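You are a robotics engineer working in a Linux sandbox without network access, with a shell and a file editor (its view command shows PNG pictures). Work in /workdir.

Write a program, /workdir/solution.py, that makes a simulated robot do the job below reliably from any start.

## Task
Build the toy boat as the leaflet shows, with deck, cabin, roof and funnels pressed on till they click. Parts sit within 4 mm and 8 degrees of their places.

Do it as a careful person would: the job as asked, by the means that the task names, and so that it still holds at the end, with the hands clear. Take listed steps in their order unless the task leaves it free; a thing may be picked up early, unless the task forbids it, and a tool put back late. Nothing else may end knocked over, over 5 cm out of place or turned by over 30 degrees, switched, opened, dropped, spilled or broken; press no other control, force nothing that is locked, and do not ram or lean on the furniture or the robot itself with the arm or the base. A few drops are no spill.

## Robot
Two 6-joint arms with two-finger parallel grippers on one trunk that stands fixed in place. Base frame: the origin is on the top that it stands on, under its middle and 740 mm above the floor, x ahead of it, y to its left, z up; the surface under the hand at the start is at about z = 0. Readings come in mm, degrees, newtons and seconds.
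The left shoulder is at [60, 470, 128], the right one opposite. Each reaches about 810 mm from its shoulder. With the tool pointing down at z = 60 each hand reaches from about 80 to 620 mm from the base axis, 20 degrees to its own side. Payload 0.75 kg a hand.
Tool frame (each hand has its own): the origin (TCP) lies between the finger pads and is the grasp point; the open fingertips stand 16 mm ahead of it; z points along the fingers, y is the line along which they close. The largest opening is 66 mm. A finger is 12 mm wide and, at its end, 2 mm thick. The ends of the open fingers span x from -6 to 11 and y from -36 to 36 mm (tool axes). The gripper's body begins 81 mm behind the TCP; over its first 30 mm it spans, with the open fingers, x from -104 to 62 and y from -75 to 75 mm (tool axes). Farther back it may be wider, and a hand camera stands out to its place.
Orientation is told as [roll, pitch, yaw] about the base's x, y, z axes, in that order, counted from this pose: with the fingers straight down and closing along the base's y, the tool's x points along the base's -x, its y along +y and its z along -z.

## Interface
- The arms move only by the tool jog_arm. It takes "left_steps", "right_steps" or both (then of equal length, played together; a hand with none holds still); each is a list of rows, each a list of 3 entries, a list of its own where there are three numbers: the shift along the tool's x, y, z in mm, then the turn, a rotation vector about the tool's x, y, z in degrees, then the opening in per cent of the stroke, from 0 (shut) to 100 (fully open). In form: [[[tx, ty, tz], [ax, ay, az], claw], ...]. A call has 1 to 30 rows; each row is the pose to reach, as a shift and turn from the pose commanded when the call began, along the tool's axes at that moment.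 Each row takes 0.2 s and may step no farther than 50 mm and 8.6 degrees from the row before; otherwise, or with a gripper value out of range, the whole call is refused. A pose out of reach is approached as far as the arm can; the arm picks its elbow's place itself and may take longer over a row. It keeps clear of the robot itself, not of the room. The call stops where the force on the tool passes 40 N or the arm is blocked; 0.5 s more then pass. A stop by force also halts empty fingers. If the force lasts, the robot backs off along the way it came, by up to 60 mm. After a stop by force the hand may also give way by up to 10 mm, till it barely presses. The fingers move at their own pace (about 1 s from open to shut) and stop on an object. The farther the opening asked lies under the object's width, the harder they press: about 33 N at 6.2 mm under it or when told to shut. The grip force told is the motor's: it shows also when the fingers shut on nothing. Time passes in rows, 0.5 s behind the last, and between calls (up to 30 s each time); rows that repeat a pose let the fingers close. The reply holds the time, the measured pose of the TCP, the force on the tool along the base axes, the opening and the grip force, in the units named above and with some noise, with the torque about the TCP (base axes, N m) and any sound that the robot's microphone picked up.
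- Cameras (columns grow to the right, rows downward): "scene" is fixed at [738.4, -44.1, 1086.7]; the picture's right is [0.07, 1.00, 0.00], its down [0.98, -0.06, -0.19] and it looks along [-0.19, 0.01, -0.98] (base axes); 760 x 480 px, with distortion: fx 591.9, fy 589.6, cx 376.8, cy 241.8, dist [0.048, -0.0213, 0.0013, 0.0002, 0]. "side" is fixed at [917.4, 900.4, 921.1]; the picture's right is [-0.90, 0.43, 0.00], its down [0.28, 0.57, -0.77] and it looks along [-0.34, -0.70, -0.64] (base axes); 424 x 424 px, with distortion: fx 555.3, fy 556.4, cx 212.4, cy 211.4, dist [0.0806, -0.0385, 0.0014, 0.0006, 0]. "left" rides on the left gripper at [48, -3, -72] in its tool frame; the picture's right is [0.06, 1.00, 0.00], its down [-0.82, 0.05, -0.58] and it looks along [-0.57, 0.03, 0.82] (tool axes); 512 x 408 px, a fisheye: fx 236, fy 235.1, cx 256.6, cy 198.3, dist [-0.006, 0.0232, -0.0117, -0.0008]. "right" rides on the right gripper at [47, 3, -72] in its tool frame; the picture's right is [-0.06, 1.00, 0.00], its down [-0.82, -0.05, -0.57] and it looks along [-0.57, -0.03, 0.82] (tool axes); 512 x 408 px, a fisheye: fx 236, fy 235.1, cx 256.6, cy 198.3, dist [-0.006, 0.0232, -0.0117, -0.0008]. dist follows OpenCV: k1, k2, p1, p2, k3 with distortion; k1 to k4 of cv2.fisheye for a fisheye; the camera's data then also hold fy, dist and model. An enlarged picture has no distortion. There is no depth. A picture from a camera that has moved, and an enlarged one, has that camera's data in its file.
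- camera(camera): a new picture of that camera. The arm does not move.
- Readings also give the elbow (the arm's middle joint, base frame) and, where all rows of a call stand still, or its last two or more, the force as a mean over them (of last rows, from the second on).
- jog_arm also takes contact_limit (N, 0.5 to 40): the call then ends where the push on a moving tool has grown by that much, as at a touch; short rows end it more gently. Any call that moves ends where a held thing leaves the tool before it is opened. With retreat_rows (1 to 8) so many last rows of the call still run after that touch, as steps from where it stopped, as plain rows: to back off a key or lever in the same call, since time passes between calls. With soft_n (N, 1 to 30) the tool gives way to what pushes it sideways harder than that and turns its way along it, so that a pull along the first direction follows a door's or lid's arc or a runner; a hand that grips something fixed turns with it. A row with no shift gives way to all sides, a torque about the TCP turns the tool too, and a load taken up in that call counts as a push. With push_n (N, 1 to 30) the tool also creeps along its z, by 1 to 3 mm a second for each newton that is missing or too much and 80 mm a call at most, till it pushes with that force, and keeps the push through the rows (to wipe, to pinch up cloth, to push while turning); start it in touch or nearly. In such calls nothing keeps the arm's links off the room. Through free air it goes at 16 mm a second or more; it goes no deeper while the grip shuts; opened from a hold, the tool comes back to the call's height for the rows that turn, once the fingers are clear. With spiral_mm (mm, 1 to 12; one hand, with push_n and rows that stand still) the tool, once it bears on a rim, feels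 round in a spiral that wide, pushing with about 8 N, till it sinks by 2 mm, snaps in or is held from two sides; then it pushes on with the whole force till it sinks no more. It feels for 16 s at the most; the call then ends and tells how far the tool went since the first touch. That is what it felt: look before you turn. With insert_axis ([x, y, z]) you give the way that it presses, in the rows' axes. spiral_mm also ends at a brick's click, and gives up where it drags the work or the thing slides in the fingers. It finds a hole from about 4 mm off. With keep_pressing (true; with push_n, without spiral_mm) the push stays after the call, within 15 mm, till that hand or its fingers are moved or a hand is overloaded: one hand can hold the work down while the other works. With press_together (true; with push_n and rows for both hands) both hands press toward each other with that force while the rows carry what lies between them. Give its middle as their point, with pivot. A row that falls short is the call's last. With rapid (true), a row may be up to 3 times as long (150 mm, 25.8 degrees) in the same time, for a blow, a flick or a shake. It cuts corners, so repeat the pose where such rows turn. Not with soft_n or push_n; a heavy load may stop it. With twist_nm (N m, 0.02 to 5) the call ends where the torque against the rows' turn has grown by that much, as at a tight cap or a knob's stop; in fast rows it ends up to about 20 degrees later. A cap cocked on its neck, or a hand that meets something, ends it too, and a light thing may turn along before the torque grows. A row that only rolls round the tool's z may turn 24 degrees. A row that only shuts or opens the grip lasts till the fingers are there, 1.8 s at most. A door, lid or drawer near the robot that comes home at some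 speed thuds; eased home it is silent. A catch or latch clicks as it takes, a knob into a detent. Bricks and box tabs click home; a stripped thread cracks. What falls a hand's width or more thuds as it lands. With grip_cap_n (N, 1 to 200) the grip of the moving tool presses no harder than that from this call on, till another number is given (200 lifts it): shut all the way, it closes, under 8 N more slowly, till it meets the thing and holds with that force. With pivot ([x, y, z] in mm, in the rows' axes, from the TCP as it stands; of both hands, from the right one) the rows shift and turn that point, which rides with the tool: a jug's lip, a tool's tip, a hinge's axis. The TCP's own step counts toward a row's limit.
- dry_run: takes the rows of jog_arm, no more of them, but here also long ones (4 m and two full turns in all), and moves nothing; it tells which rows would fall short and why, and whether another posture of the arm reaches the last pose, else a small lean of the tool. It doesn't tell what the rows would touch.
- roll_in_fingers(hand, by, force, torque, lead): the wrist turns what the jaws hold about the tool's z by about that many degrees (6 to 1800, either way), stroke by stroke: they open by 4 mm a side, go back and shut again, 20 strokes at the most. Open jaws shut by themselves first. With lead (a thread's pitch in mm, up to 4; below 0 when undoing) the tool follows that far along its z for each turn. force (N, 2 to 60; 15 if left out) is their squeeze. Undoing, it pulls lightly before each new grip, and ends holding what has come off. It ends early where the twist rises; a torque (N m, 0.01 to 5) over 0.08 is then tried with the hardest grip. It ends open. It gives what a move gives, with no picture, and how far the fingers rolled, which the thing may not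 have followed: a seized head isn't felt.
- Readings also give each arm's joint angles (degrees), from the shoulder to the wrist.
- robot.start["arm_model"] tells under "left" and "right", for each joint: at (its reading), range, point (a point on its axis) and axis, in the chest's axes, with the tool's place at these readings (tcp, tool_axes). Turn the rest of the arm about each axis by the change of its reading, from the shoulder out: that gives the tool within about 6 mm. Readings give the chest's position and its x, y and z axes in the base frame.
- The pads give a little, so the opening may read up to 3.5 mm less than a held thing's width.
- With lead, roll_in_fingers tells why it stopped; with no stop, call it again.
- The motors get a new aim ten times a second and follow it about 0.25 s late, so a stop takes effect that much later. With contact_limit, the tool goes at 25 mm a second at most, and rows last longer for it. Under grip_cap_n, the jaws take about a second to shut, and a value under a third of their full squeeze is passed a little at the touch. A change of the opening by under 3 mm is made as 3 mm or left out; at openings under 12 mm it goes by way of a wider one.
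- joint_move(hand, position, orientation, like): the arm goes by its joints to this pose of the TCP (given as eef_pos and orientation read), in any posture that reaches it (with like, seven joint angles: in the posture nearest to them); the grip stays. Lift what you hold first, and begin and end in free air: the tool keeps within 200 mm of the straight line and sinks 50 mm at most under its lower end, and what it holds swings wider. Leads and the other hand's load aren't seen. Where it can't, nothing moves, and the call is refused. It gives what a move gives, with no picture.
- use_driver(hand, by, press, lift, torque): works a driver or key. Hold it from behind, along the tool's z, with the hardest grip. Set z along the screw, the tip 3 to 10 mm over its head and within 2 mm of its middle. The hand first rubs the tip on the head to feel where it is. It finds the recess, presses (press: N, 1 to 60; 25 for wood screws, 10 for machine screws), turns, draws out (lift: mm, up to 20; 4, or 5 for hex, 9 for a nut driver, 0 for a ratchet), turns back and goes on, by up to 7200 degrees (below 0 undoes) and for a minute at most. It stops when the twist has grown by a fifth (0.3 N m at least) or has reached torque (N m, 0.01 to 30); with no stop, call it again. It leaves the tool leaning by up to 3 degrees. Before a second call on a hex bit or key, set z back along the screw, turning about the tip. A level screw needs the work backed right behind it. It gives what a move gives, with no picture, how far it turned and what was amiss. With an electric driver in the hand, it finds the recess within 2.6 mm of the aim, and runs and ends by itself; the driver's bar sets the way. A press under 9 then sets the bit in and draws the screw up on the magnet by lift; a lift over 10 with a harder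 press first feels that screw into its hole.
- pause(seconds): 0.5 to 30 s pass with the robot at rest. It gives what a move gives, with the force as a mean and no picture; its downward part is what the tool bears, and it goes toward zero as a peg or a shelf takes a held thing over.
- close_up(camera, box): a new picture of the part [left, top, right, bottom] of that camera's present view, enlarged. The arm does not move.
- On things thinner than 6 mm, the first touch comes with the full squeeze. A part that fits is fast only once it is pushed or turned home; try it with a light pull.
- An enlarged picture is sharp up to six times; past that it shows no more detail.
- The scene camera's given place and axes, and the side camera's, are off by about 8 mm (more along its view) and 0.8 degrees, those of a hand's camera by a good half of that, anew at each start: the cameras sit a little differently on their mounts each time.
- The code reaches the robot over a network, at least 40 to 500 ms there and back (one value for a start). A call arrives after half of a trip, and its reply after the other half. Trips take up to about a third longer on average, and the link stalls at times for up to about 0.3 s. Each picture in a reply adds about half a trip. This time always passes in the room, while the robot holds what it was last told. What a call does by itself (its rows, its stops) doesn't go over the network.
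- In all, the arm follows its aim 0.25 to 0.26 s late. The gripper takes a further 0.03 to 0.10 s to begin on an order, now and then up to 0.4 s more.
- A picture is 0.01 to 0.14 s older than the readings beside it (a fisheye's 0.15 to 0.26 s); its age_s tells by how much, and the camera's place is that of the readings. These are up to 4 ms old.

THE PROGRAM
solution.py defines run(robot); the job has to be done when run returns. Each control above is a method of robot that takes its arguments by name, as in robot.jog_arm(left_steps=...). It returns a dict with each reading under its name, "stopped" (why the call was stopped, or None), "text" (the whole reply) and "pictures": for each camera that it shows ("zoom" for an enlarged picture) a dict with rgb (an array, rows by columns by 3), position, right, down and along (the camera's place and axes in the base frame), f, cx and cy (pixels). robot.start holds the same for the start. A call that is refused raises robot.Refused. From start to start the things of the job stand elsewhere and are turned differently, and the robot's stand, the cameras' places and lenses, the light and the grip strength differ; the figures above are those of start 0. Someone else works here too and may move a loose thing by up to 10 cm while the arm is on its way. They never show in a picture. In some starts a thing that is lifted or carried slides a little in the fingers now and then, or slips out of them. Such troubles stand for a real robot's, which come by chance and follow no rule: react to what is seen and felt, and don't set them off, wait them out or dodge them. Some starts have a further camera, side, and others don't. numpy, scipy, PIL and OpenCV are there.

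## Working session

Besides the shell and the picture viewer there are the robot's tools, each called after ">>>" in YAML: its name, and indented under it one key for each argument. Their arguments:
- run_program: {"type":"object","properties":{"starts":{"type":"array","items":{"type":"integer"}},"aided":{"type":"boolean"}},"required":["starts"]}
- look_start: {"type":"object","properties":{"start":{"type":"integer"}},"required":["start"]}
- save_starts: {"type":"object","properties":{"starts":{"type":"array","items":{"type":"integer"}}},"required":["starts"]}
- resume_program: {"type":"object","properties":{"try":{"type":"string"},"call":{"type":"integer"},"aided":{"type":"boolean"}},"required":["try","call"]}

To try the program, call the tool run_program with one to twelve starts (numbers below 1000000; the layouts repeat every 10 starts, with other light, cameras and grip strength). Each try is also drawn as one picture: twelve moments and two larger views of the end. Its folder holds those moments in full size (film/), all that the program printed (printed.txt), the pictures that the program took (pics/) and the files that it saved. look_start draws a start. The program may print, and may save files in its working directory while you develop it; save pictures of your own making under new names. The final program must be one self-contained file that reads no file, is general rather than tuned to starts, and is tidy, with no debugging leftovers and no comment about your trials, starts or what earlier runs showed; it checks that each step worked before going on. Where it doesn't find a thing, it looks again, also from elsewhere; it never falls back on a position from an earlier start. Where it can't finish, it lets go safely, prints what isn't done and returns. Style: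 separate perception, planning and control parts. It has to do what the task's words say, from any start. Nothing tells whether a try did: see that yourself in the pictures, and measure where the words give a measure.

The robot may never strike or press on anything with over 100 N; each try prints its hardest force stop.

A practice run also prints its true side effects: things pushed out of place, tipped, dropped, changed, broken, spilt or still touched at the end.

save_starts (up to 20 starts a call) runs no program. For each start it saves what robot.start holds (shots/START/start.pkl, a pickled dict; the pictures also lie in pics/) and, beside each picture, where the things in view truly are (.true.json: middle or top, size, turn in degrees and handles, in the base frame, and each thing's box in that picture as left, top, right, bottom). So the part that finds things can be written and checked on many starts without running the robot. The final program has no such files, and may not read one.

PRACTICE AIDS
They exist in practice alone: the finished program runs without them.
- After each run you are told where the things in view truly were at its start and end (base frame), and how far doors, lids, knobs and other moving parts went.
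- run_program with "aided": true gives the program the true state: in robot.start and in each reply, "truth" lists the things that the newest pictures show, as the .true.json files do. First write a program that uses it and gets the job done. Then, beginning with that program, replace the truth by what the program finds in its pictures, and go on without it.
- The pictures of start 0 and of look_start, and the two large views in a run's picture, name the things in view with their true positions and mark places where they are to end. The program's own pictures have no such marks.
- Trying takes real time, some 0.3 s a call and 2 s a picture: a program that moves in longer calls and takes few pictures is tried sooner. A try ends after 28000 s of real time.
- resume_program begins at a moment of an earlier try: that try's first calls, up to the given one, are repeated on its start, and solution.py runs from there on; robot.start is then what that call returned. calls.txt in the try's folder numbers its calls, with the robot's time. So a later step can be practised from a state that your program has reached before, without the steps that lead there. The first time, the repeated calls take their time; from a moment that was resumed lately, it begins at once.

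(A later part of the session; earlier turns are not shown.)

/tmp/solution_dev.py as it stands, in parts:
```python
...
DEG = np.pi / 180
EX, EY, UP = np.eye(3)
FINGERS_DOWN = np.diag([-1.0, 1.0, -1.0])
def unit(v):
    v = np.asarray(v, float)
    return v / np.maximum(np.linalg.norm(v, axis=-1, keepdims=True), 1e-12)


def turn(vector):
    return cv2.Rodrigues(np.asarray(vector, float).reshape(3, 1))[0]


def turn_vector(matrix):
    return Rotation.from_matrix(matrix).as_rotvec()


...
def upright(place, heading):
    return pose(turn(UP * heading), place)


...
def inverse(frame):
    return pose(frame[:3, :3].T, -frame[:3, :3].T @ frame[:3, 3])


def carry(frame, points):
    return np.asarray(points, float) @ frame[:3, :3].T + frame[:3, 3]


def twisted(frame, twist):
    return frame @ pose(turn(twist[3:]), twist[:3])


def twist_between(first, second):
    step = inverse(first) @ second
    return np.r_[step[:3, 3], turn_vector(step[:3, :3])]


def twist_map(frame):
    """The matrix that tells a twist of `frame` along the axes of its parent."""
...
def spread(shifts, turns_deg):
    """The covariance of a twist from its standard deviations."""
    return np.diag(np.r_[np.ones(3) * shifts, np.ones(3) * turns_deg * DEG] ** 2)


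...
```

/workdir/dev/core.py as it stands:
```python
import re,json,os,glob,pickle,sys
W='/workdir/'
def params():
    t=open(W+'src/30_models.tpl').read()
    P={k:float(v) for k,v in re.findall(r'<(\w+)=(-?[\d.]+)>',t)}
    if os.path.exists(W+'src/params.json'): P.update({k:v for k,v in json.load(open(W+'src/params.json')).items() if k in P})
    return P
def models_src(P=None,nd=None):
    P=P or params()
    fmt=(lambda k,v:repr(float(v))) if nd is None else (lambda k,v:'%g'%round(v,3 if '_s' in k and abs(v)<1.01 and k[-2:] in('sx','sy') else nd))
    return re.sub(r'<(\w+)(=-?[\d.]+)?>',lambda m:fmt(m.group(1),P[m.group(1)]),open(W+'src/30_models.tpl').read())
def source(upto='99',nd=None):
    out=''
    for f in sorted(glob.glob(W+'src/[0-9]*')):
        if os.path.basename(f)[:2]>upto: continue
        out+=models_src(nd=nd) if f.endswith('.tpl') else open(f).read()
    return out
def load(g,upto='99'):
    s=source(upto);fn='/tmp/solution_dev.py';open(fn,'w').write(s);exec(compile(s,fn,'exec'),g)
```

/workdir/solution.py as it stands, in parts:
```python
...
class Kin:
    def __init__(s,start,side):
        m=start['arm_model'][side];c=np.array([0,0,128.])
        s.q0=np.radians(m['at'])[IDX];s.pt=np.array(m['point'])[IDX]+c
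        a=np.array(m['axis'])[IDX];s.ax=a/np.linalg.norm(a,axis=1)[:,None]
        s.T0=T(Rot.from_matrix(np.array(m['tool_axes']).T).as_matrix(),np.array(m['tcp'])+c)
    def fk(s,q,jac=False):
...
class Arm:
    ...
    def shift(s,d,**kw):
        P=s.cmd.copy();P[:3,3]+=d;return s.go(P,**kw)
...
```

View /workdir/v/a.png

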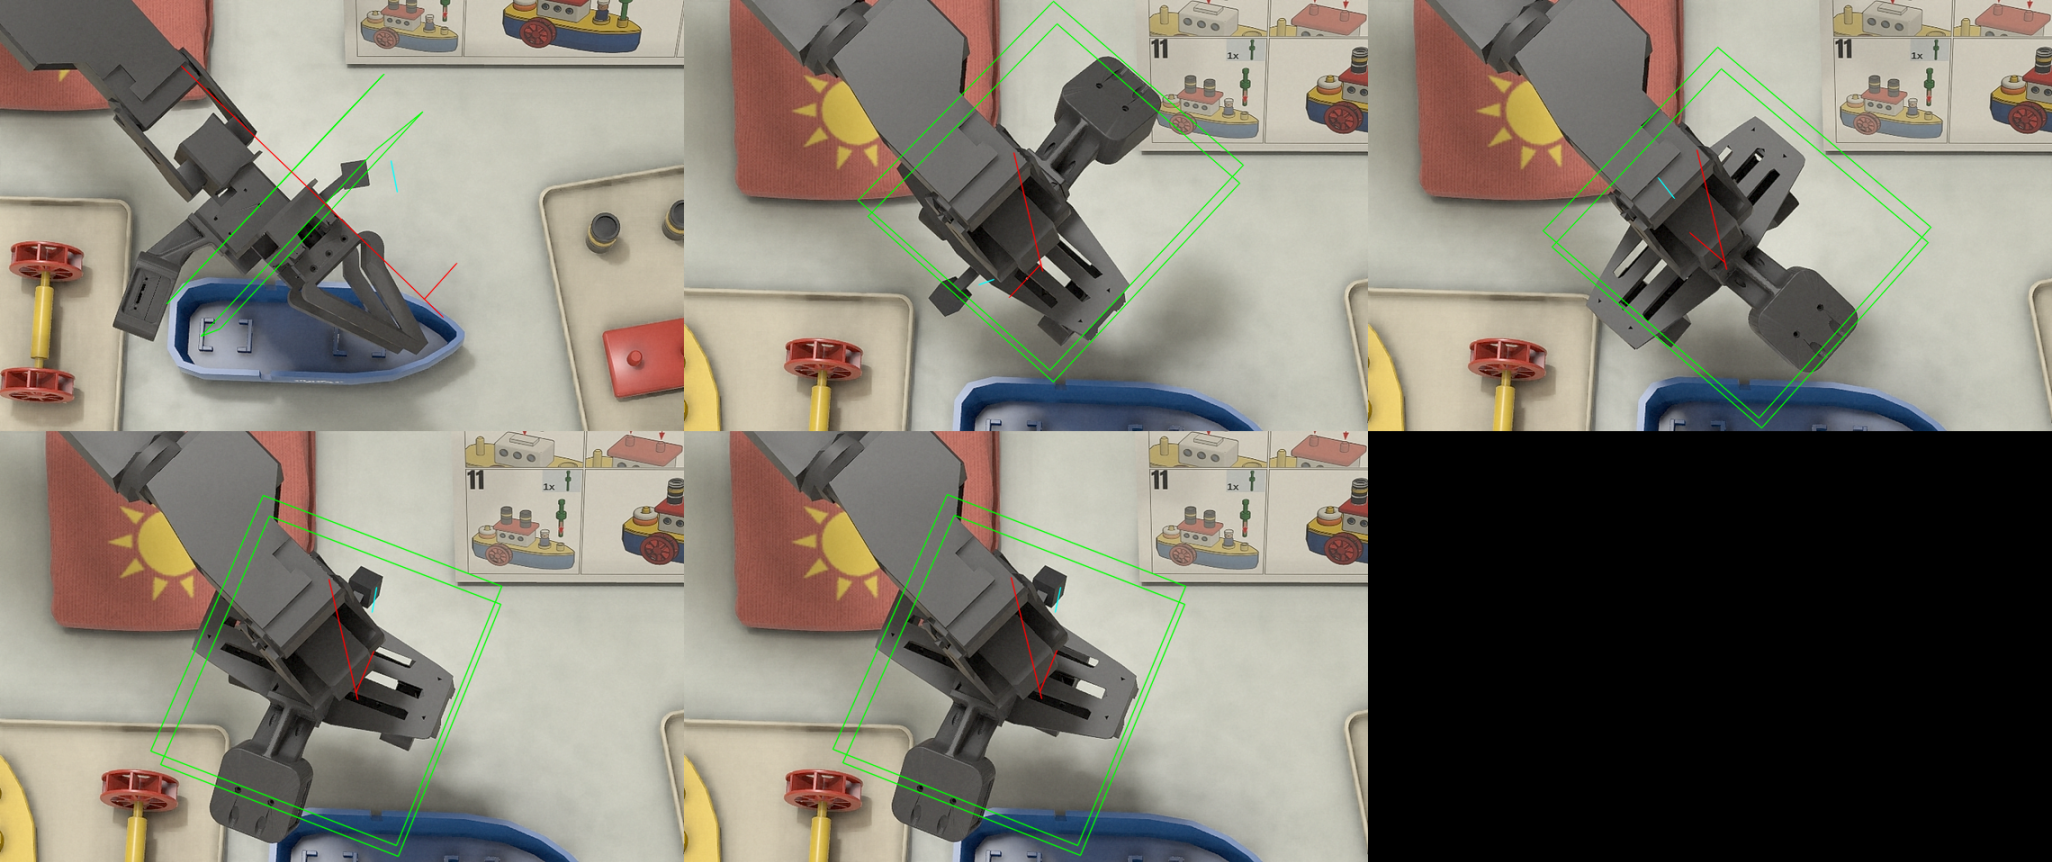

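View /workdir/v/b.png

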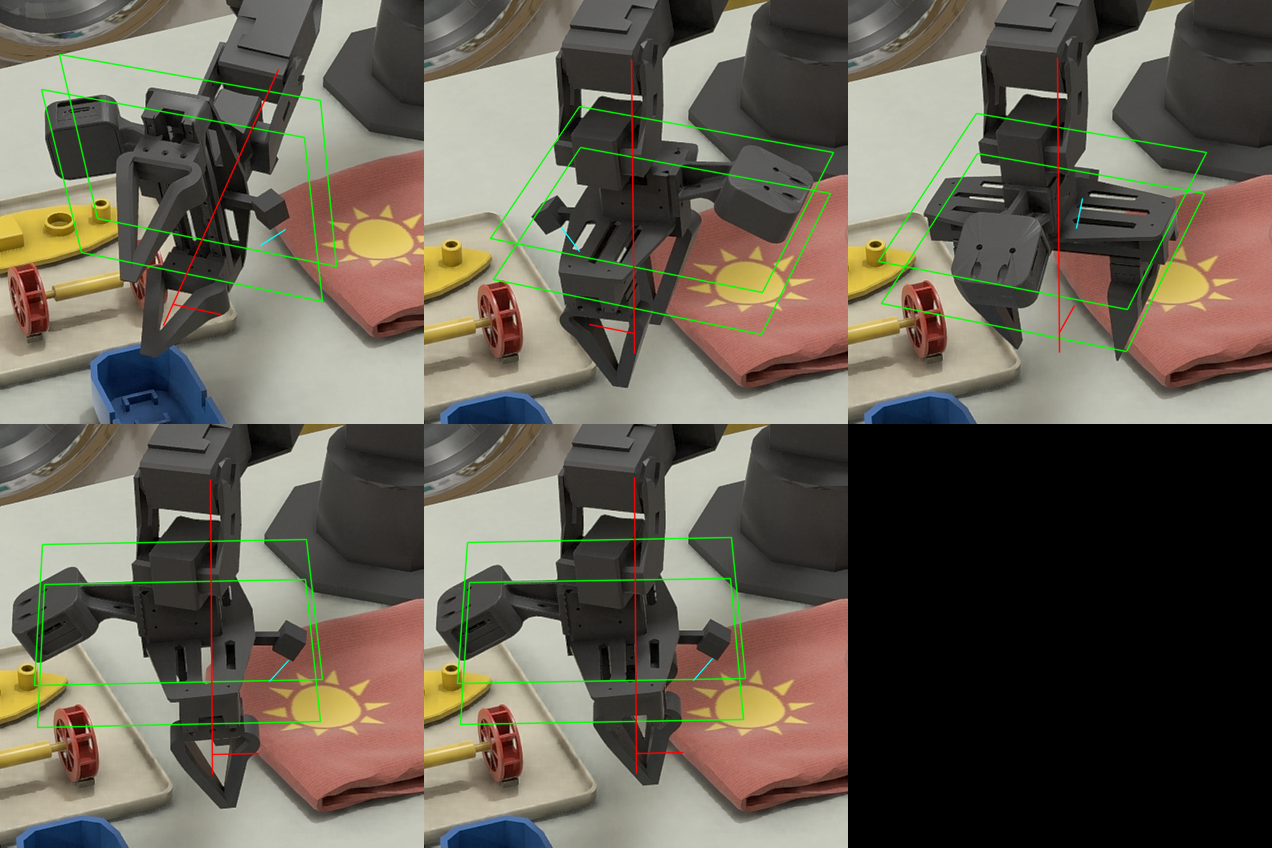

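```bash
cd /workdir; cat > src/50_world.py <<'EOF'


# ======================================================================================
# Perception: one filter over the poses of the parts, the hands and the cameras
# ======================================================================================

class Body:
    """Something whose pose is estimated relative to a parent, or to the base if it has none."""

    def __init__(self, name, shape=None):
        self.name, self.shape = name, shape
        self.parent, self.local, self.slot = None, np.eye(4), None

    @property
    def pose(self):
        return self.local if self.parent is None else self.parent.pose @ self.local

    def own_slope(self):
        return np.eye(6)

    def nudge(self, change):
        self.local = twisted(self.local, change)

    def rides_on(self, other):
        return self is other or (self.parent is not None and self.parent.rides_on(other))


class Linkage(Body):
    """An arm's joints.  Its estimated state is how far each joint truly is from its reading."""

    TURNING = [0, 1, 3, 4, 5, 6]

    def __init__(self, name, model, chest):
        super().__init__(name)
        self.home = np.radians(model["at"])[self.TURNING]
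        self.limits = np.radians(model["range"])[self.TURNING]
        self.points = carry(chest, model["point"])[self.TURNING]
        self.axes = unit(np.array(model["axis"])[self.TURNING] @ chest[:3, :3].T)
        self.tool = chest @ pose(Rotation.from_matrix(np.array(model["tool_axes"]).T).as_matrix(), model["tcp"])
        self.shoulder, self.wrist_length = self.points[1], np.linalg.norm(self.tool[:3, 3] - self.points[4])
        self.joints, self.offsets, self.reading = self.home, np.zeros(6), self.tool

    def forward(self, joints):
        """The tool's pose, and its twist for a turn of each joint."""
        frame, axes, points = np.eye(4), np.zeros((6, 3)), np.zeros((6, 3))
        for k in range(6):
            axes[k], points[k] = frame[:3, :3] @ self.axes[k], carry(frame, self.points[k])
            rotation = turn(self.axes[k] * (joints[k] - self.home[k]))
            frame = frame @ pose(rotation, self.points[k] - rotation @ self.points[k])
        frame = frame @ self.tool
        return frame, np.c_[np.cross(axes, frame[:3, 3] - points) @ frame[:3, :3], axes @ frame[:3, :3]].T

    def solve(self, target, joints):
        """The joints near those given that bring the model's tool as close to the target as they can."""
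        weights = np.r_[1, 1, 1, 300, 300, 300]
        for _ in range(25):
            frame, slope = self.forward(joints)
            slope, miss = slope * weights[:, None], twist_between(frame, target) * weights
            step = np.linalg.solve(slope.T @ slope + 25 * np.eye(6), slope.T @ miss)
            joints = joints + step * min(1, 0.3 / (np.abs(step).max() + 1e-12))
            joints[2] = max(joints[2], 12 * DEG)
            if np.abs(step).max() < 1e-5:
                break
        return joints

    def moved(self, change):
        """What the tool's pose would read after that change of the joints."""
        return self.reading @ inverse(self.forward(self.joints)[0]) @ self.forward(self.joints + change)[0]

    def take(self, reading, joints):
        self.reading, self.joints = reading, self.solve(reading, joints)
        self.nudge(0)

    def own_slope(self):
        return self.slope

    def nudge(self, change):
        self.offsets = self.offsets + change
        self.local, self.slope = self.moved(self.offsets), self.forward(self.joints + self.offsets)[1]


class World:
    """A Kalman filter whose state is a twist for each body."""

    def __init__(self):
        self.bodies, self.covariance = [], np.zeros((0, 0))

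    def put(self, body, parent, local, doubt):
        """Start a body's estimate afresh."""
        if body.slot is None:
            body.slot = slice(len(self.covariance), len(self.covariance) + 6)
            self.bodies.append(body)
            self.covariance = np.pad(self.covariance, (0, 6))
        body.parent, body.local = parent, local
        self.covariance[body.slot] = self.covariance[:, body.slot] = 0
        self.loosen(body, doubt)
        return body

    def loosen(self, body, doubt):
        self.covariance[body.slot, body.slot] += doubt

    def fade(self, body, kept, doubt):
        """Let a body's offset from its parent drift back to nothing, give or take the doubt."""
        body.local = twisted(np.eye(4), kept * twist_between(np.eye(4), body.local))
        self.covariance[body.slot] *= kept
        self.covariance[:, body.slot] *= kept
        self.loosen(body, (1 - kept ** 2) * doubt)

    def slope(self, body):
        slope = np.zeros((6, len(self.covariance)))
        if body is not None:
            if body.parent is not None:
                slope = twist_map(inverse(body.local)) @ self.slope(body.parent)
            slope[:, body.slot] += body.own_slope()
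        return slope

    def relative(self, body, base=None):
        """A body's pose in the frame of another, that pose's slope over the state, and its doubt."""
        frame = body.pose if base is None else inverse(base.pose) @ body.pose
        slope = self.slope(body) - twist_map(inverse(frame)) @ self.slope(base)
        return frame, slope, slope @ self.covariance @ slope.T + spread(1e-3, 1e-4)

    def attach(self, body, parent):
        """From now on the body moves with that parent."""
        frame, slope, _ = self.relative(body, parent)
        change = np.eye(len(self.covariance))
        change[body.slot] = slope
        self.covariance = change @ self.covariance @ change.T
        body.parent, body.local = parent, frame

    def absorb(self, slope, doubt, fitted, information):
        """Take in a fit that was held by `doubt` and ended the twist `fitted` from what was expected."""
        belief = np.linalg.inv(doubt)
        gain = self.covariance @ slope.T @ belief
        self.covariance -= gain @ (doubt - np.linalg.inv(belief + information)) @ gain.T
        self.covariance = (self.covariance + self.covariance.T) / 2
        change = gain @ fitted
        for body in self.bodies:
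            body.nudge(change[body.slot])

    def tell(self, body, base, frame, doubt):
        """Take in that a body is at a pose in the frame of `base`, give or take the doubt."""
        expected, slope, own = self.relative(body, base)
        self.absorb(slope, own, own @ np.linalg.solve(own + doubt, twist_between(expected, frame)), np.linalg.inv(doubt))
EOF
cat > src/70_arm.py <<'EOF'


# ======================================================================================
# Control: one arm with soft, sticky joints
# ======================================================================================

STROKE = 66.0
SAG = np.array([0, -1.3, -0.5, 0, 0, 0]) * DEG
STICTION = np.array([0.17, 1.2, 0.55, 0.13, 0.25, 0.2]) * DEG
HAND_PLAY = spread(0.35, 0.12)


def read_pose(reply, side):
    rotation = Rotation.from_euler("xyz", reply[side + "_orientation"], degrees=True).as_matrix()
    return pose(rotation @ FINGERS_DOWN, reply[side + "_eef_pos"])


class Arm:
    """Moves the true hand, as the filter knows it, by leading each joint by its friction."""

    def __init__(self, robot, side, world):
        start = robot.start
        self.robot, self.side, self.world = robot, side, world
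        chest = pose(np.array(start["chest axes"], float).T, start["chest position"])
        self.linkage = Linkage(side + " arm", start["arm_model"][side], chest)
        world.put(self.linkage, None, np.eye(4), np.diag(np.array([0.7, 0.7, 1, 1.3, 1.6, 2.5]) * DEG) ** 2)
        self.hand = world.put(Body(side + " hand"), self.linkage, np.eye(4), HAND_PLAY)
        self.take(start)
        self.command, self.opening, self.stopped = self.linkage.reading, STROKE, None
        self.sag, self.way, self.held = np.zeros(6), np.zeros(6), None

    def take(self, reply):
        reading = read_pose(reply, self.side)
        self.linkage.take(reading, np.radians(reply[self.side + "_joint angles"])[Linkage.TURNING])
        self.width, self.force = reply[self.side + "_grip_width"], np.array(reply[self.side + "_wrist_force"], float)
        self.reply = reply

    def send(self, commands, opening=None, **options):
        """Play commanded poses as rows.  Returns False if the call was stopped."""
        self.opening = self.opening if opening is None else float(np.clip(opening, 0, STROKE))
        rows, last = [], self.command
        for command in commands:
            step = twist_between(last, command)
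            count = int(max(np.linalg.norm(step[:3]) / 48, np.linalg.norm(step[3:]) / (8.3 * DEG))) + 1
            rows += [twisted(last, step * (k + 1) / count) for k in range(count)]
            last = command
        before = self.linkage.joints
        for first in range(0, len(rows), 30):
            steps = [twist_between(self.command, row) for row in rows[first:first + 30]]
            steps = [[s[:3].tolist(), np.degrees(s[3:]).tolist(), 100 * self.opening / STROKE] for s in steps]
            self.take(self.robot.jog_arm(**{self.side + "_steps": steps}, **options))
            self.command, self.stopped = rows[first:first + 30][-1], self.reply["stopped"]
            if self.stopped:
                self.command = self.linkage.moved(self.sag)
                break
        travel = np.linalg.norm(self.linkage.joints - before)
        self.world.fade(self.hand, np.exp(-travel / (25 * DEG)), HAND_PLAY)
        return not self.stopped

    def lead(self):
        """How far each joint's command lies ahead of the joint."""
        linkage = self.linkage
        aim = linkage.forward(linkage.joints)[0] @ inverse(linkage.reading) @ self.command
        return linkage.solve(aim, linkage.joints) - linkage.joints

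    def change_for(self, target, change=np.zeros(6)):
        """The change of the joints that brings the true hand to the target."""
        linkage = self.linkage
        aim = linkage.forward(linkage.joints)[0] @ inverse(linkage.reading) @ target @ inverse(self.hand.local)
        return linkage.solve(aim, linkage.joints + linkage.offsets + change) - linkage.joints - linkage.offsets

    def follow(self, targets, opening=None):
        """Move the true hand through poses a row apart."""
        changes = [np.zeros(6)]
        for target in targets:
            changes.append(self.change_for(target, changes[-1]))
        steps = np.diff(changes, axis=0)
        ways = np.tanh(steps / (0.08 * DEG))
        commands = [self.linkage.moved(change + self.sag + STICTION * way)
                    for change, way in zip(changes + changes[-1:], [ways[0], *ways, ways[-1]])]
        before = self.linkage.joints
        done = self.send(commands, opening)
        if done:
            sliding = (np.abs(self.linkage.joints - before) > 0.5 * DEG) & (np.abs(ways[-1]) > 0.9)
            self.sag += 0.5 * sliding * np.clip(self.lead() - STICTION * ways[-1] - self.sag, -DEG, DEG)
        return done

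    def go(self, target, pace=30.0, opening=None):
        """Move the true hand along a straight line, `pace` mm a row."""
        start = self.hand.pose
        step = twist_between(start, target)
        count = int(max(np.linalg.norm(step[:3]) / pace, np.linalg.norm(step[3:]) / (7 * DEG))) + 1
        return self.follow([twisted(start, step * (k + 1) / count) for k in range(count)], opening)

    def trim(self, tip, target, tolerance, tries=10):
        """Bring a frame that rides on the hand to a target, within tolerances along its axes.

        Only the joints that help are moved; the others rest inside their friction.
        """
        pushing = np.zeros(6)
        for attempt in range(tries + 1):
            miss = twist_between(self.hand.pose @ tip, target) / tolerance
            if np.abs(miss).max() <= 1 or attempt == tries:
                break
            slope = twist_map(inverse(tip)) @ self.linkage.slope / tolerance[:, None]
            change = sparse_change(slope, miss)
            way, before = np.sign(change), self.linkage.joints
            lead = np.where(way * pushing > 0, self.lead(), self.sag + 0.7 * STICTION * way)
            lead = np.clip(lead, self.sag - 1.8 * STICTION, self.sag + 1.8 * STICTION)
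            if not self.send([self.linkage.moved(change + lead)] * 2):
                break
            pushing = way
        return twist_between(self.hand.pose @ tip, target)

    def grip(self, opening):
        self.send([self.command], opening)


def sparse_change(slope, miss):
    """The joint change that leaves the least miss, when each joint that moves has its price."""
    best, least = np.zeros(6), miss @ miss
    for chosen in range(1, 64):
        moving = [k for k in range(6) if chosen >> k & 1]
        part = slope[:, moving]
        change = np.linalg.solve(part.T @ part + np.eye(len(moving)) / (2 * DEG) ** 2, part.T @ miss)
        scatter = np.linalg.norm(part * (0.02 * DEG + 0.08 * STICTION[moving]), axis=0)
        cost = np.sum((part @ change - miss) ** 2) + np.sum(np.minimum(scatter, 1.5) ** 2) / 3
        if cost < least:
            best, least = np.zeros(6), cost
            best[moving] = change
    return best
EOF
cat > dev/mk.py <<'EOF'
import sys;sys.path.insert(0,'/workdir/dev')
import core
s=core.source()
for f in sys.argv[1:]: s+='\n\n'+open('/workdir/dev/'+f+'.py').read()
open('/workdir/solution.py','w').write(s)
compile(s,'solution.py','exec')
EOF
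cat > dev/e6.py <<'EOF'
def tool(p,yaw=0,tilt=0): return pose(turn(UP*yaw*DEG)@turn(-EY*tilt*DEG)@FINGERS_DOWN,p)
def run(robot):
    np.set_printoptions(suppress=True,precision=2,linewidth=200)
    W=World();R=Arm(robot,'right',W);L=Arm(robot,'left',W);rng=np.random.default_rng(0)
    def err(a,P): M=a.hand.pose;return np.r_[M[:3,3]-P[:3,3],turn_vector(M[:3,:3]@P[:3,:3].T)/DEG]
    tol=np.r_[.3,.3,1.5,np.array([.7,.7,.5])*DEG]
    for a,c,yaw,tilt in ((R,(440,-120,110),0,0),(L,(430,-50,130),-90,35)):
        send=a.send;n=[0]
        def s2(*x,**k):
            r=send(*x,**k);n[0]+=1
            if verbose: print('      e',err(a,P),'lead',a.lead()/DEG)
            return r
        a.send=s2
        for k in range(8):
            verbose=False
            P=tool(c+rng.uniform(-15,15,3),yaw+rng.uniform(-20,20),tilt);tip=inverse(P)@upright(P[:3,3]-[0,0,30],0)
            a.go(shift(*rng.uniform(-30,10,2),60)@P);a.go(shift(0,0,20)@P);e0=err(a,shift(0,0,20)@P);a.go(P,5);e1=err(a,P);n[0]=0
            verbose=k in(2,3)
            m=a.trim(tip,P@tip,tol);verbose=False
            print(a.side,'above',e0[:3],'down',e1,'trim',n[0],m[:3],m[3:]/DEG,'sag',a.sag/DEG)
            Q=shift(0,0,-4)@a.hand.pose;a.go(Q,2);print('     4 lower',err(a,Q))
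        a.go(tool([330,-420 if a is R else 480,240]))
EOF
python dev/mk.py e6
```

```text
(no output)
```

>>> run_program:
  starts: [0]

```text
start 0: the program ran to its end; ended at 303 s after 181 calls; force stops 0; side effects: none; picture: runs/008_start0/film.png
truly, at the start (base frame, mm): boat hull middle [494.0, -88.0, 20.0], turned 85.0 degrees; ballast weight middle [594.0, -323.0, 15.0], turned 175.0 degrees; ballast weight middle [598.0, -274.0, 15.0], turned 175.0 degrees; paddle wheel axle middle [477.0, -285.0, 31.0], turned 175.0 degrees; boat mast middle [412.0, 262.0, 51.0], turned 97.0 degrees; toy captain middle [467.0, 268.0, 25.0], turned 97.0 degrees; orange lifebuoy middle [530.0, 268.0, 9.0], turned 97.0 degrees; white lifebuoy middle [594.0, 275.0, 9.0], turned 97.0 degrees; boat deck middle [498.0, -394.0, 22.0], turned 175.0 degrees; boat cabin middle [599.0, 168.0, 24.0], turned 97.0 degrees; cabin roof middle [520.0, 159.0, 15.0], turned 97.0 degrees; boat funnel middle [429.0, 123.0, 22.0], turned 97.0 degrees; boat funnel middle [422.0, 180.0, 22.0], turned 97.0 degrees; boat leaflet middle [196.0, 156.0, 133.0], turned 87.0 degrees; small red t-shirt middle [204.0, -254.0, 11.0], its own corners (two of the hem, then the upper outer ends) [[95.0, -281.0, 12.0], [95.0, -207.0, 8.0], [174.0, -188.0, 9.0], [176.0, -319.0, 11.0]], the middle of its top edge [92.0, -259.0, 8.0], 27% lying open; cabin parts tray middle [510.0, 203.0, 9.0], turned 97.0 degrees
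truly, at the end (base frame, mm): boat hull middle [494.0, -88.0, 20.0], turned 85.0 degrees; ballast weight middle [594.0, -323.0, 15.0], turned 175.0 degrees; ballast weight middle [598.0, -274.0, 15.0], turned 175.0 degrees; paddle wheel axle middle [477.0, -285.0, 31.0], turned 175.0 degrees; boat mast middle [412.0, 262.0, 51.0], turned 97.0 degrees; toy captain middle [467.0, 268.0, 25.0], turned 97.0 degrees; orange lifebuoy middle [530.0, 268.0, 9.0], turned 97.0 degrees; white lifebuoy middle [594.0, 275.0, 9.0], turned 97.0 degrees; boat deck middle [498.0, -394.0, 22.0], turned 175.0 degrees; boat cabin middle [599.0, 168.0, 24.0], turned 97.0 degrees; cabin roof middle [520.0, 159.0, 15.0], turned 97.0 degrees; boat funnel middle [429.0, 123.0, 22.0], turned 97.0 degrees; boat funnel middle [422.0, 180.0, 22.0], turned 97.0 degrees; small red t-shirt middle [204.0, -254.0, 11.0], its own corners (two of the hem, then the upper outer ends) [[95.0, -281.0, 12.0], [95.0, -207.0, 8.0], [174.0, -188.0, 9.0], [176.0, -319.0, 11.0]], the middle of its top edge [92.0, -259.0, 8.0], 27% lying open; deck parts tray middle [507.0, -342.0, 7.0], turned 85.0 degrees; boat leaflet middle [212.0, 145.0, 133.0], turned 81.0 degrees
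  -0.3  -0.5  -0.08  0.1  -0.06]
left above [-0.48  0.79 -1.81] down [ 0.92 -0.91  2.59 -0.1  -0.02  0.05] trim 4 [ 0.24  0.23 -1.29] [-0.15 -0.28  0.12] sag [-0.03  0.29 -1.05 -0.01  0.57  0.08]
     4 lower [-0.3   0.1   2.4   0.1   0.02 -0.1 ]
      e [-0.14  0.24 -3.62  0.27  0.51  0.14] lead [-0.04 -1.27 -0.31  0.1  -0.15 -0.04]
      e [ 0.16 -0.76 -0.92 -0.12  0.32  0.06] lead [-0.03 -1.5  -0.13 -0.12 -0.15 -0.09]
      e [ 0.16 -0.76  1.08 -0.21  0.15  0.07] lead [-0.05 -1.44 -0.36 -0.15  0.51  0.05]
      e [ 0.36  0.74 -0.02  0.2   0.09  0.03] lead [ 0.   -0.05 -0.49 -0.03  0.53  0.07]
      e [-0.04  0.04  0.48 -0.01  0.16  0.07] lead [-0.06 -0.07 -0.38  0.24 -0.02 -0.21]
left above [ 1.16 -0.66 -2.52] down [-0.14  0.24 -4.12  0.28  0.34 -0.14] trim 5 [ 0.12 -0.04 -0.48] [ 0.01 -0.16 -0.07] sag [-0.03 -0.1  -0.35  0.06  0.13  0.09]
     4 lower [-0.7   0.2  -0.7  -0.01  0.16 -0.11]
      e [ 0.01  0.94  1.15  0.14  0.13 -0.13] lead [-0.05 -0.08  0.11  0.36 -0.16 -0.36]
      e [ 0.61  0.44  2.15 -0.12 -0.05 -0.26] lead [ 0.04 -0.16  0.68  0.22 -0.48 -0.26]
      e [-0.49  0.34 -2.95 -0.18  0.47 -0.01] lead [ 0.01 -0.07 -0.   -0.15  0.07  0.23]
      e [-0.19 -0.26  1.85 -0.22  0.32 -0.09] lead [-0.03 -0.23 -0.01 -0.22 -0.17 -0.13]
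      e [ 0.81  0.14  1.45 -0.21 -0.02 -0.06] lead [ 0.03 -0.02  0.25 -0.14 -0.   -0.03]
      e [ 0.31  0.34 -1.05 -0.17  0.13 -0.08] lead [ 0.01 -0.11  0.04 -0.03  0.17  0.13]
left above [1.21 0.34 2.55] down [ 1.51  0.94 -0.85  0.1  -0.03  0.18] trim 6 [-0.25 -0.25  1.05] [ 0.17 -0.13  0.08] sag [ 0.   -0.12 -0.19 -0.17  0.11  0.03]
     4 lower [-0.1  -0.2   2.2  -0.02 -0.08 -0.14]
left above [-0.21  1.76 -8.  ] down [ 1.29  0.06  1.3  -0.02 -0.33  0.02] trim 4 [-0.25 -0.11 -1.3 ] [ 0.09 -0.25 -0.22] sag [-0.04 -0.23 -0.47  0.02  0.2   0.12]
     4 lower [-0.   -0.3   2.5  -0.2   0.01 -0.  ]
left above [ 2.03 -0.7   0.67] down [ 1.23  0.5  -3.73  0.2   0.25  0.33] trim 10 [ 0.77 -0.95  1.64] [-0.1  -0.41 -0.02] sag [-0.   -0.26 -0.5   0.04  0.4   0.12]
     4 lower [-0.5   1.2  -4.5   0.4   0.17  0.19]
left above [-1.14 -0.83  3.97] down [-1.14 -0.73 -0.33 -0.14  0.13 -0.1 ] trim 10 [-1.37  1.11 -3.75] [0.31 0.35 0.11] sag [-0.09  0.14 -0.99 -0.12  0.7   0.09]
     4 lower [-0.2  0.4 -0.2 -0.   0.   0.1]
left above [ 2.28  1.16 -0.84] down [ 0.38  0.16 -0.24  0.08  0.1  -0.  ] trim 4 [-0.01 -0.15 -0.56] [-0.17 -0.13  0.2 ] sag [ 0.1  -0.08 -0.6  -0.19  0.31  0.31]
     4 lower [-0.3  -0.2   0.9  -0.1  -0.02  0.1 ]
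```

```bash
cd /workdir; cat $(ls -d runs/*/ | tail -1)printed.txt | head -40
```

```text
right above [-1.21 -0.19 -5.23] down [-0.61  0.01 -0.43  0.19  0.25 -0.26] trim 5 [-0.21 -0.06 -0.07] [-0.09  0.03  0.36] sag [ 0.05 -0.6   0.08  0.   -0.07  0.06]
     4 lower [-0.5  -0.1   0.2   0.13  0.06 -0.1 ]
right above [-0.6   1.62 -0.21] down [-2.2  -0.08 -1.11  0.13  0.25 -0.  ] trim 10 [0.89 1.06 0.12] [ 0.53 -0.36  0.  ] sag [ 0.   -0.52 -0.34  0.    0.14 -0.09]
     4 lower [ 0.    0.9   3.2   0.22 -0.04 -0.  ]
      e [-0.22  1.39  1.81  0.24  0.15 -0.03] lead [ 0.05 -0.58  0.7  -0.52 -0.42  0.03]
      e [-0.92  0.59  0.61  0.07  0.29 -0.03] lead [ 0.01 -0.53  0.73 -0.53 -0.56 -0.01]
      e [ 0.58  0.49  0.31  0.07 -0.12 -0.03] lead [ 0.02 -0.57 -0.1  -0.26 -0.23 -0.02]
      e [-0.32  0.79  0.31  0.12  0.07 -0.03] lead [-0.02 -0.55 -0.07 -0.16  0.23 -0.19]
      e [-0.52  0.69  0.41  0.12  0.07 -0.03] lead [ 0.   -0.52 -0.11 -0.31  0.32 -0.02]
      e [-1.22 -0.21  0.51 -0.03  0.31 -0.03] lead [ 0.05 -0.54 -0.08 -0.51 -0.32  0.03]
      e [-0.92 -0.11  0.91 -0.05  0.22 -0.03] lead [-0.01 -0.58  0.06 -0.34 -0.55 -0.04]
      e [ 0.48  1.19  0.91  0.27 -0.16 -0.03] lead [-0.    0.32  0.03 -0.37 -0.26 -0.02]
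      e [ 0.48 -0.31  0.91 -0.02 -0.1  -0.03] lead [ 0.07  0.45 -0.09 -0.22  0.21  0.03]
      e [-0.82 -0.11  0.11 -0.15  0.24 -0.03] lead [-0.05  0.45 -0.02  0.11 -0.01 -0.24]
right above [-0.42  0.89 -1.19] down [-0.12  1.59  2.21  0.22  0.05 -0.03] trim 10 [ 0.95  0.19 -0.11] [ 0.15 -0.24  0.03] sag [ 0.01 -0.57 -0.04  0.   -0.05 -0.01]
     4 lower [-0.9   0.1  -1.9   0.14  0.17 -0.  ]
      e [-0.29 -0.28 -1.45  0.12  0.07  0.03] lead [ 0.04 -0.74 -0.21 -0.08 -0.01 -0.12]
      e [-0.69 -0.28 -1.15  0.15  0.17  0.03] lead [ 0.06 -1.72  0.23 -0.19 -0.15  0.18]
      e [-0.69 -0.18 -0.85  0.15  0.17  0.03] lead [ 0.05 -1.84  0.3  -0.28 -0.35  0.21]
      e [-0.39  0.02  0.65  0.53 -0.35 -0.27] lead [ 0.03 -1.46 -0.3  -0.27  0.21 -0.07]
right above [ 0.51  0.02 -0.75] down [-0.29 -0.28  0.55  0.05  0.19 -0.17] trim 4 [ 0.2  -0.3  -0.65] [-0.53  0.35  0.27] sag [ 0.05 -0.77  0.23  0.   -0.27 -0.01]
     4 lower [-1.   -0.5  -1.2   0.12  0.07  0.  ]
right above [-0.36  0.99  1.48] down [-1.56  0.69  0.58  0.03  0.22 -0.03] trim 10 [-0.22 -0.51  0.12] [0.16 0.16 0.03] sag [ 0.05 -0.76  0.11  0.   -0.16 -0.09]
     4 lower [ 0.   -0.    0.2   0.13 -0.06  0.  ]
right above [0.35 1.43 0.45] down [-1.55  0.23  1.05 -0.06  0.4  -0.06] trim 5 [ 0.25  0.02 -0.45] [ 0.1   0.02 -0.14] sag [-0.01 -0.7   0.22  0.   -0.07 -0.21]
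     4 lower [-0.9   0.1   1.4   0.07  0.21 -0.  ]
right above [-0.98  0.42 -0.52] down [-0.98  0.02 -2.42  0.02  0.2   0.09] trim 8 [ 0.28 -0.22 -0.68] [ 0.   -0.    0.01] sag [-0.02 -0.69  0.17  0.   -0.18 -0.19]
     4 lower [-0.6   0.6   1.2   0.11  0.09  0.1 ]
right above [0.57 1.06 2.65] down [-2.63 -1.54 -2.55 -0.13  0.48 -0.01] trim 10 [ 0.75  1.46 -1.45] [ 0.22 -0.04  0.31] sag [-0.01 -0.45  0.01  0.    0.11 -0.11]
     4 lower [-1.5  -0.2   1.3  -0.08  0.29 -0.1 ]
left above [-0.42  0.52 -5.61] down [-1.32  0.12 -3.61  0.16  0.3   0.1 ] trim 10 [ 1.51  0.07 -0.98] [-0.03 -0.16  0.19] sag [-0.05  0.06 -0.87  0.06  0.58  0.  ]
     4 lower [-0.1  -0.3  -0.5  -0.08  0.1  -0.06]
left above [-0.48  0.79 -1.81] down [ 0.92 -0.91  2.59 -0.1  -0.02  0.05] trim 4 [ 0.24  0.23 -1.29] [-0.15 -0.28  0.12] sag [-0.03  0.29 -1.05 -0.01  0.57  0.08]
     4 lower [-0.3   0.1   2.4   0.1   0.02 -0.1 ]
      e [-0.14  0.24 -3.62  0.27  0.51  0.14] lead [-0.04 -1.27 -0.31  0.1  -0.15 -0.04]
      e [ 0.16 -0.76 -0.92 -0.12  0.32  0.06] lead [-0.03 -1.5  -0.13 -0.12 -0.15 -0.09]
      e [ 0.16 -0.76  1.08 -0.21  0.15  0.07] lead [-0.05 -1.44 -0.36 -0.15  0.51  0.05]
      e [ 0.36  0.74 -0.02  0.2   0.09  0.03] lead [ 0.   -0.05 -0.49 -0.03  0.53  0.07]
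      e [-0.04  0.04  0.48 -0.01  0.16  0.07] lead [-0.06 -0.07 -0.38  0.24 -0.02 -0.21]
left above [ 1.16 -0.66 -2.52] down [-0.14  0.24 -4.12  0.28  0.34 -0.14] trim 5 [ 0.12 -0.04 -0.48] [ 0.01 -0.16 -0.07] sag [-0.03 -0.1  -0.35  0.06  0.13  0.09]
```

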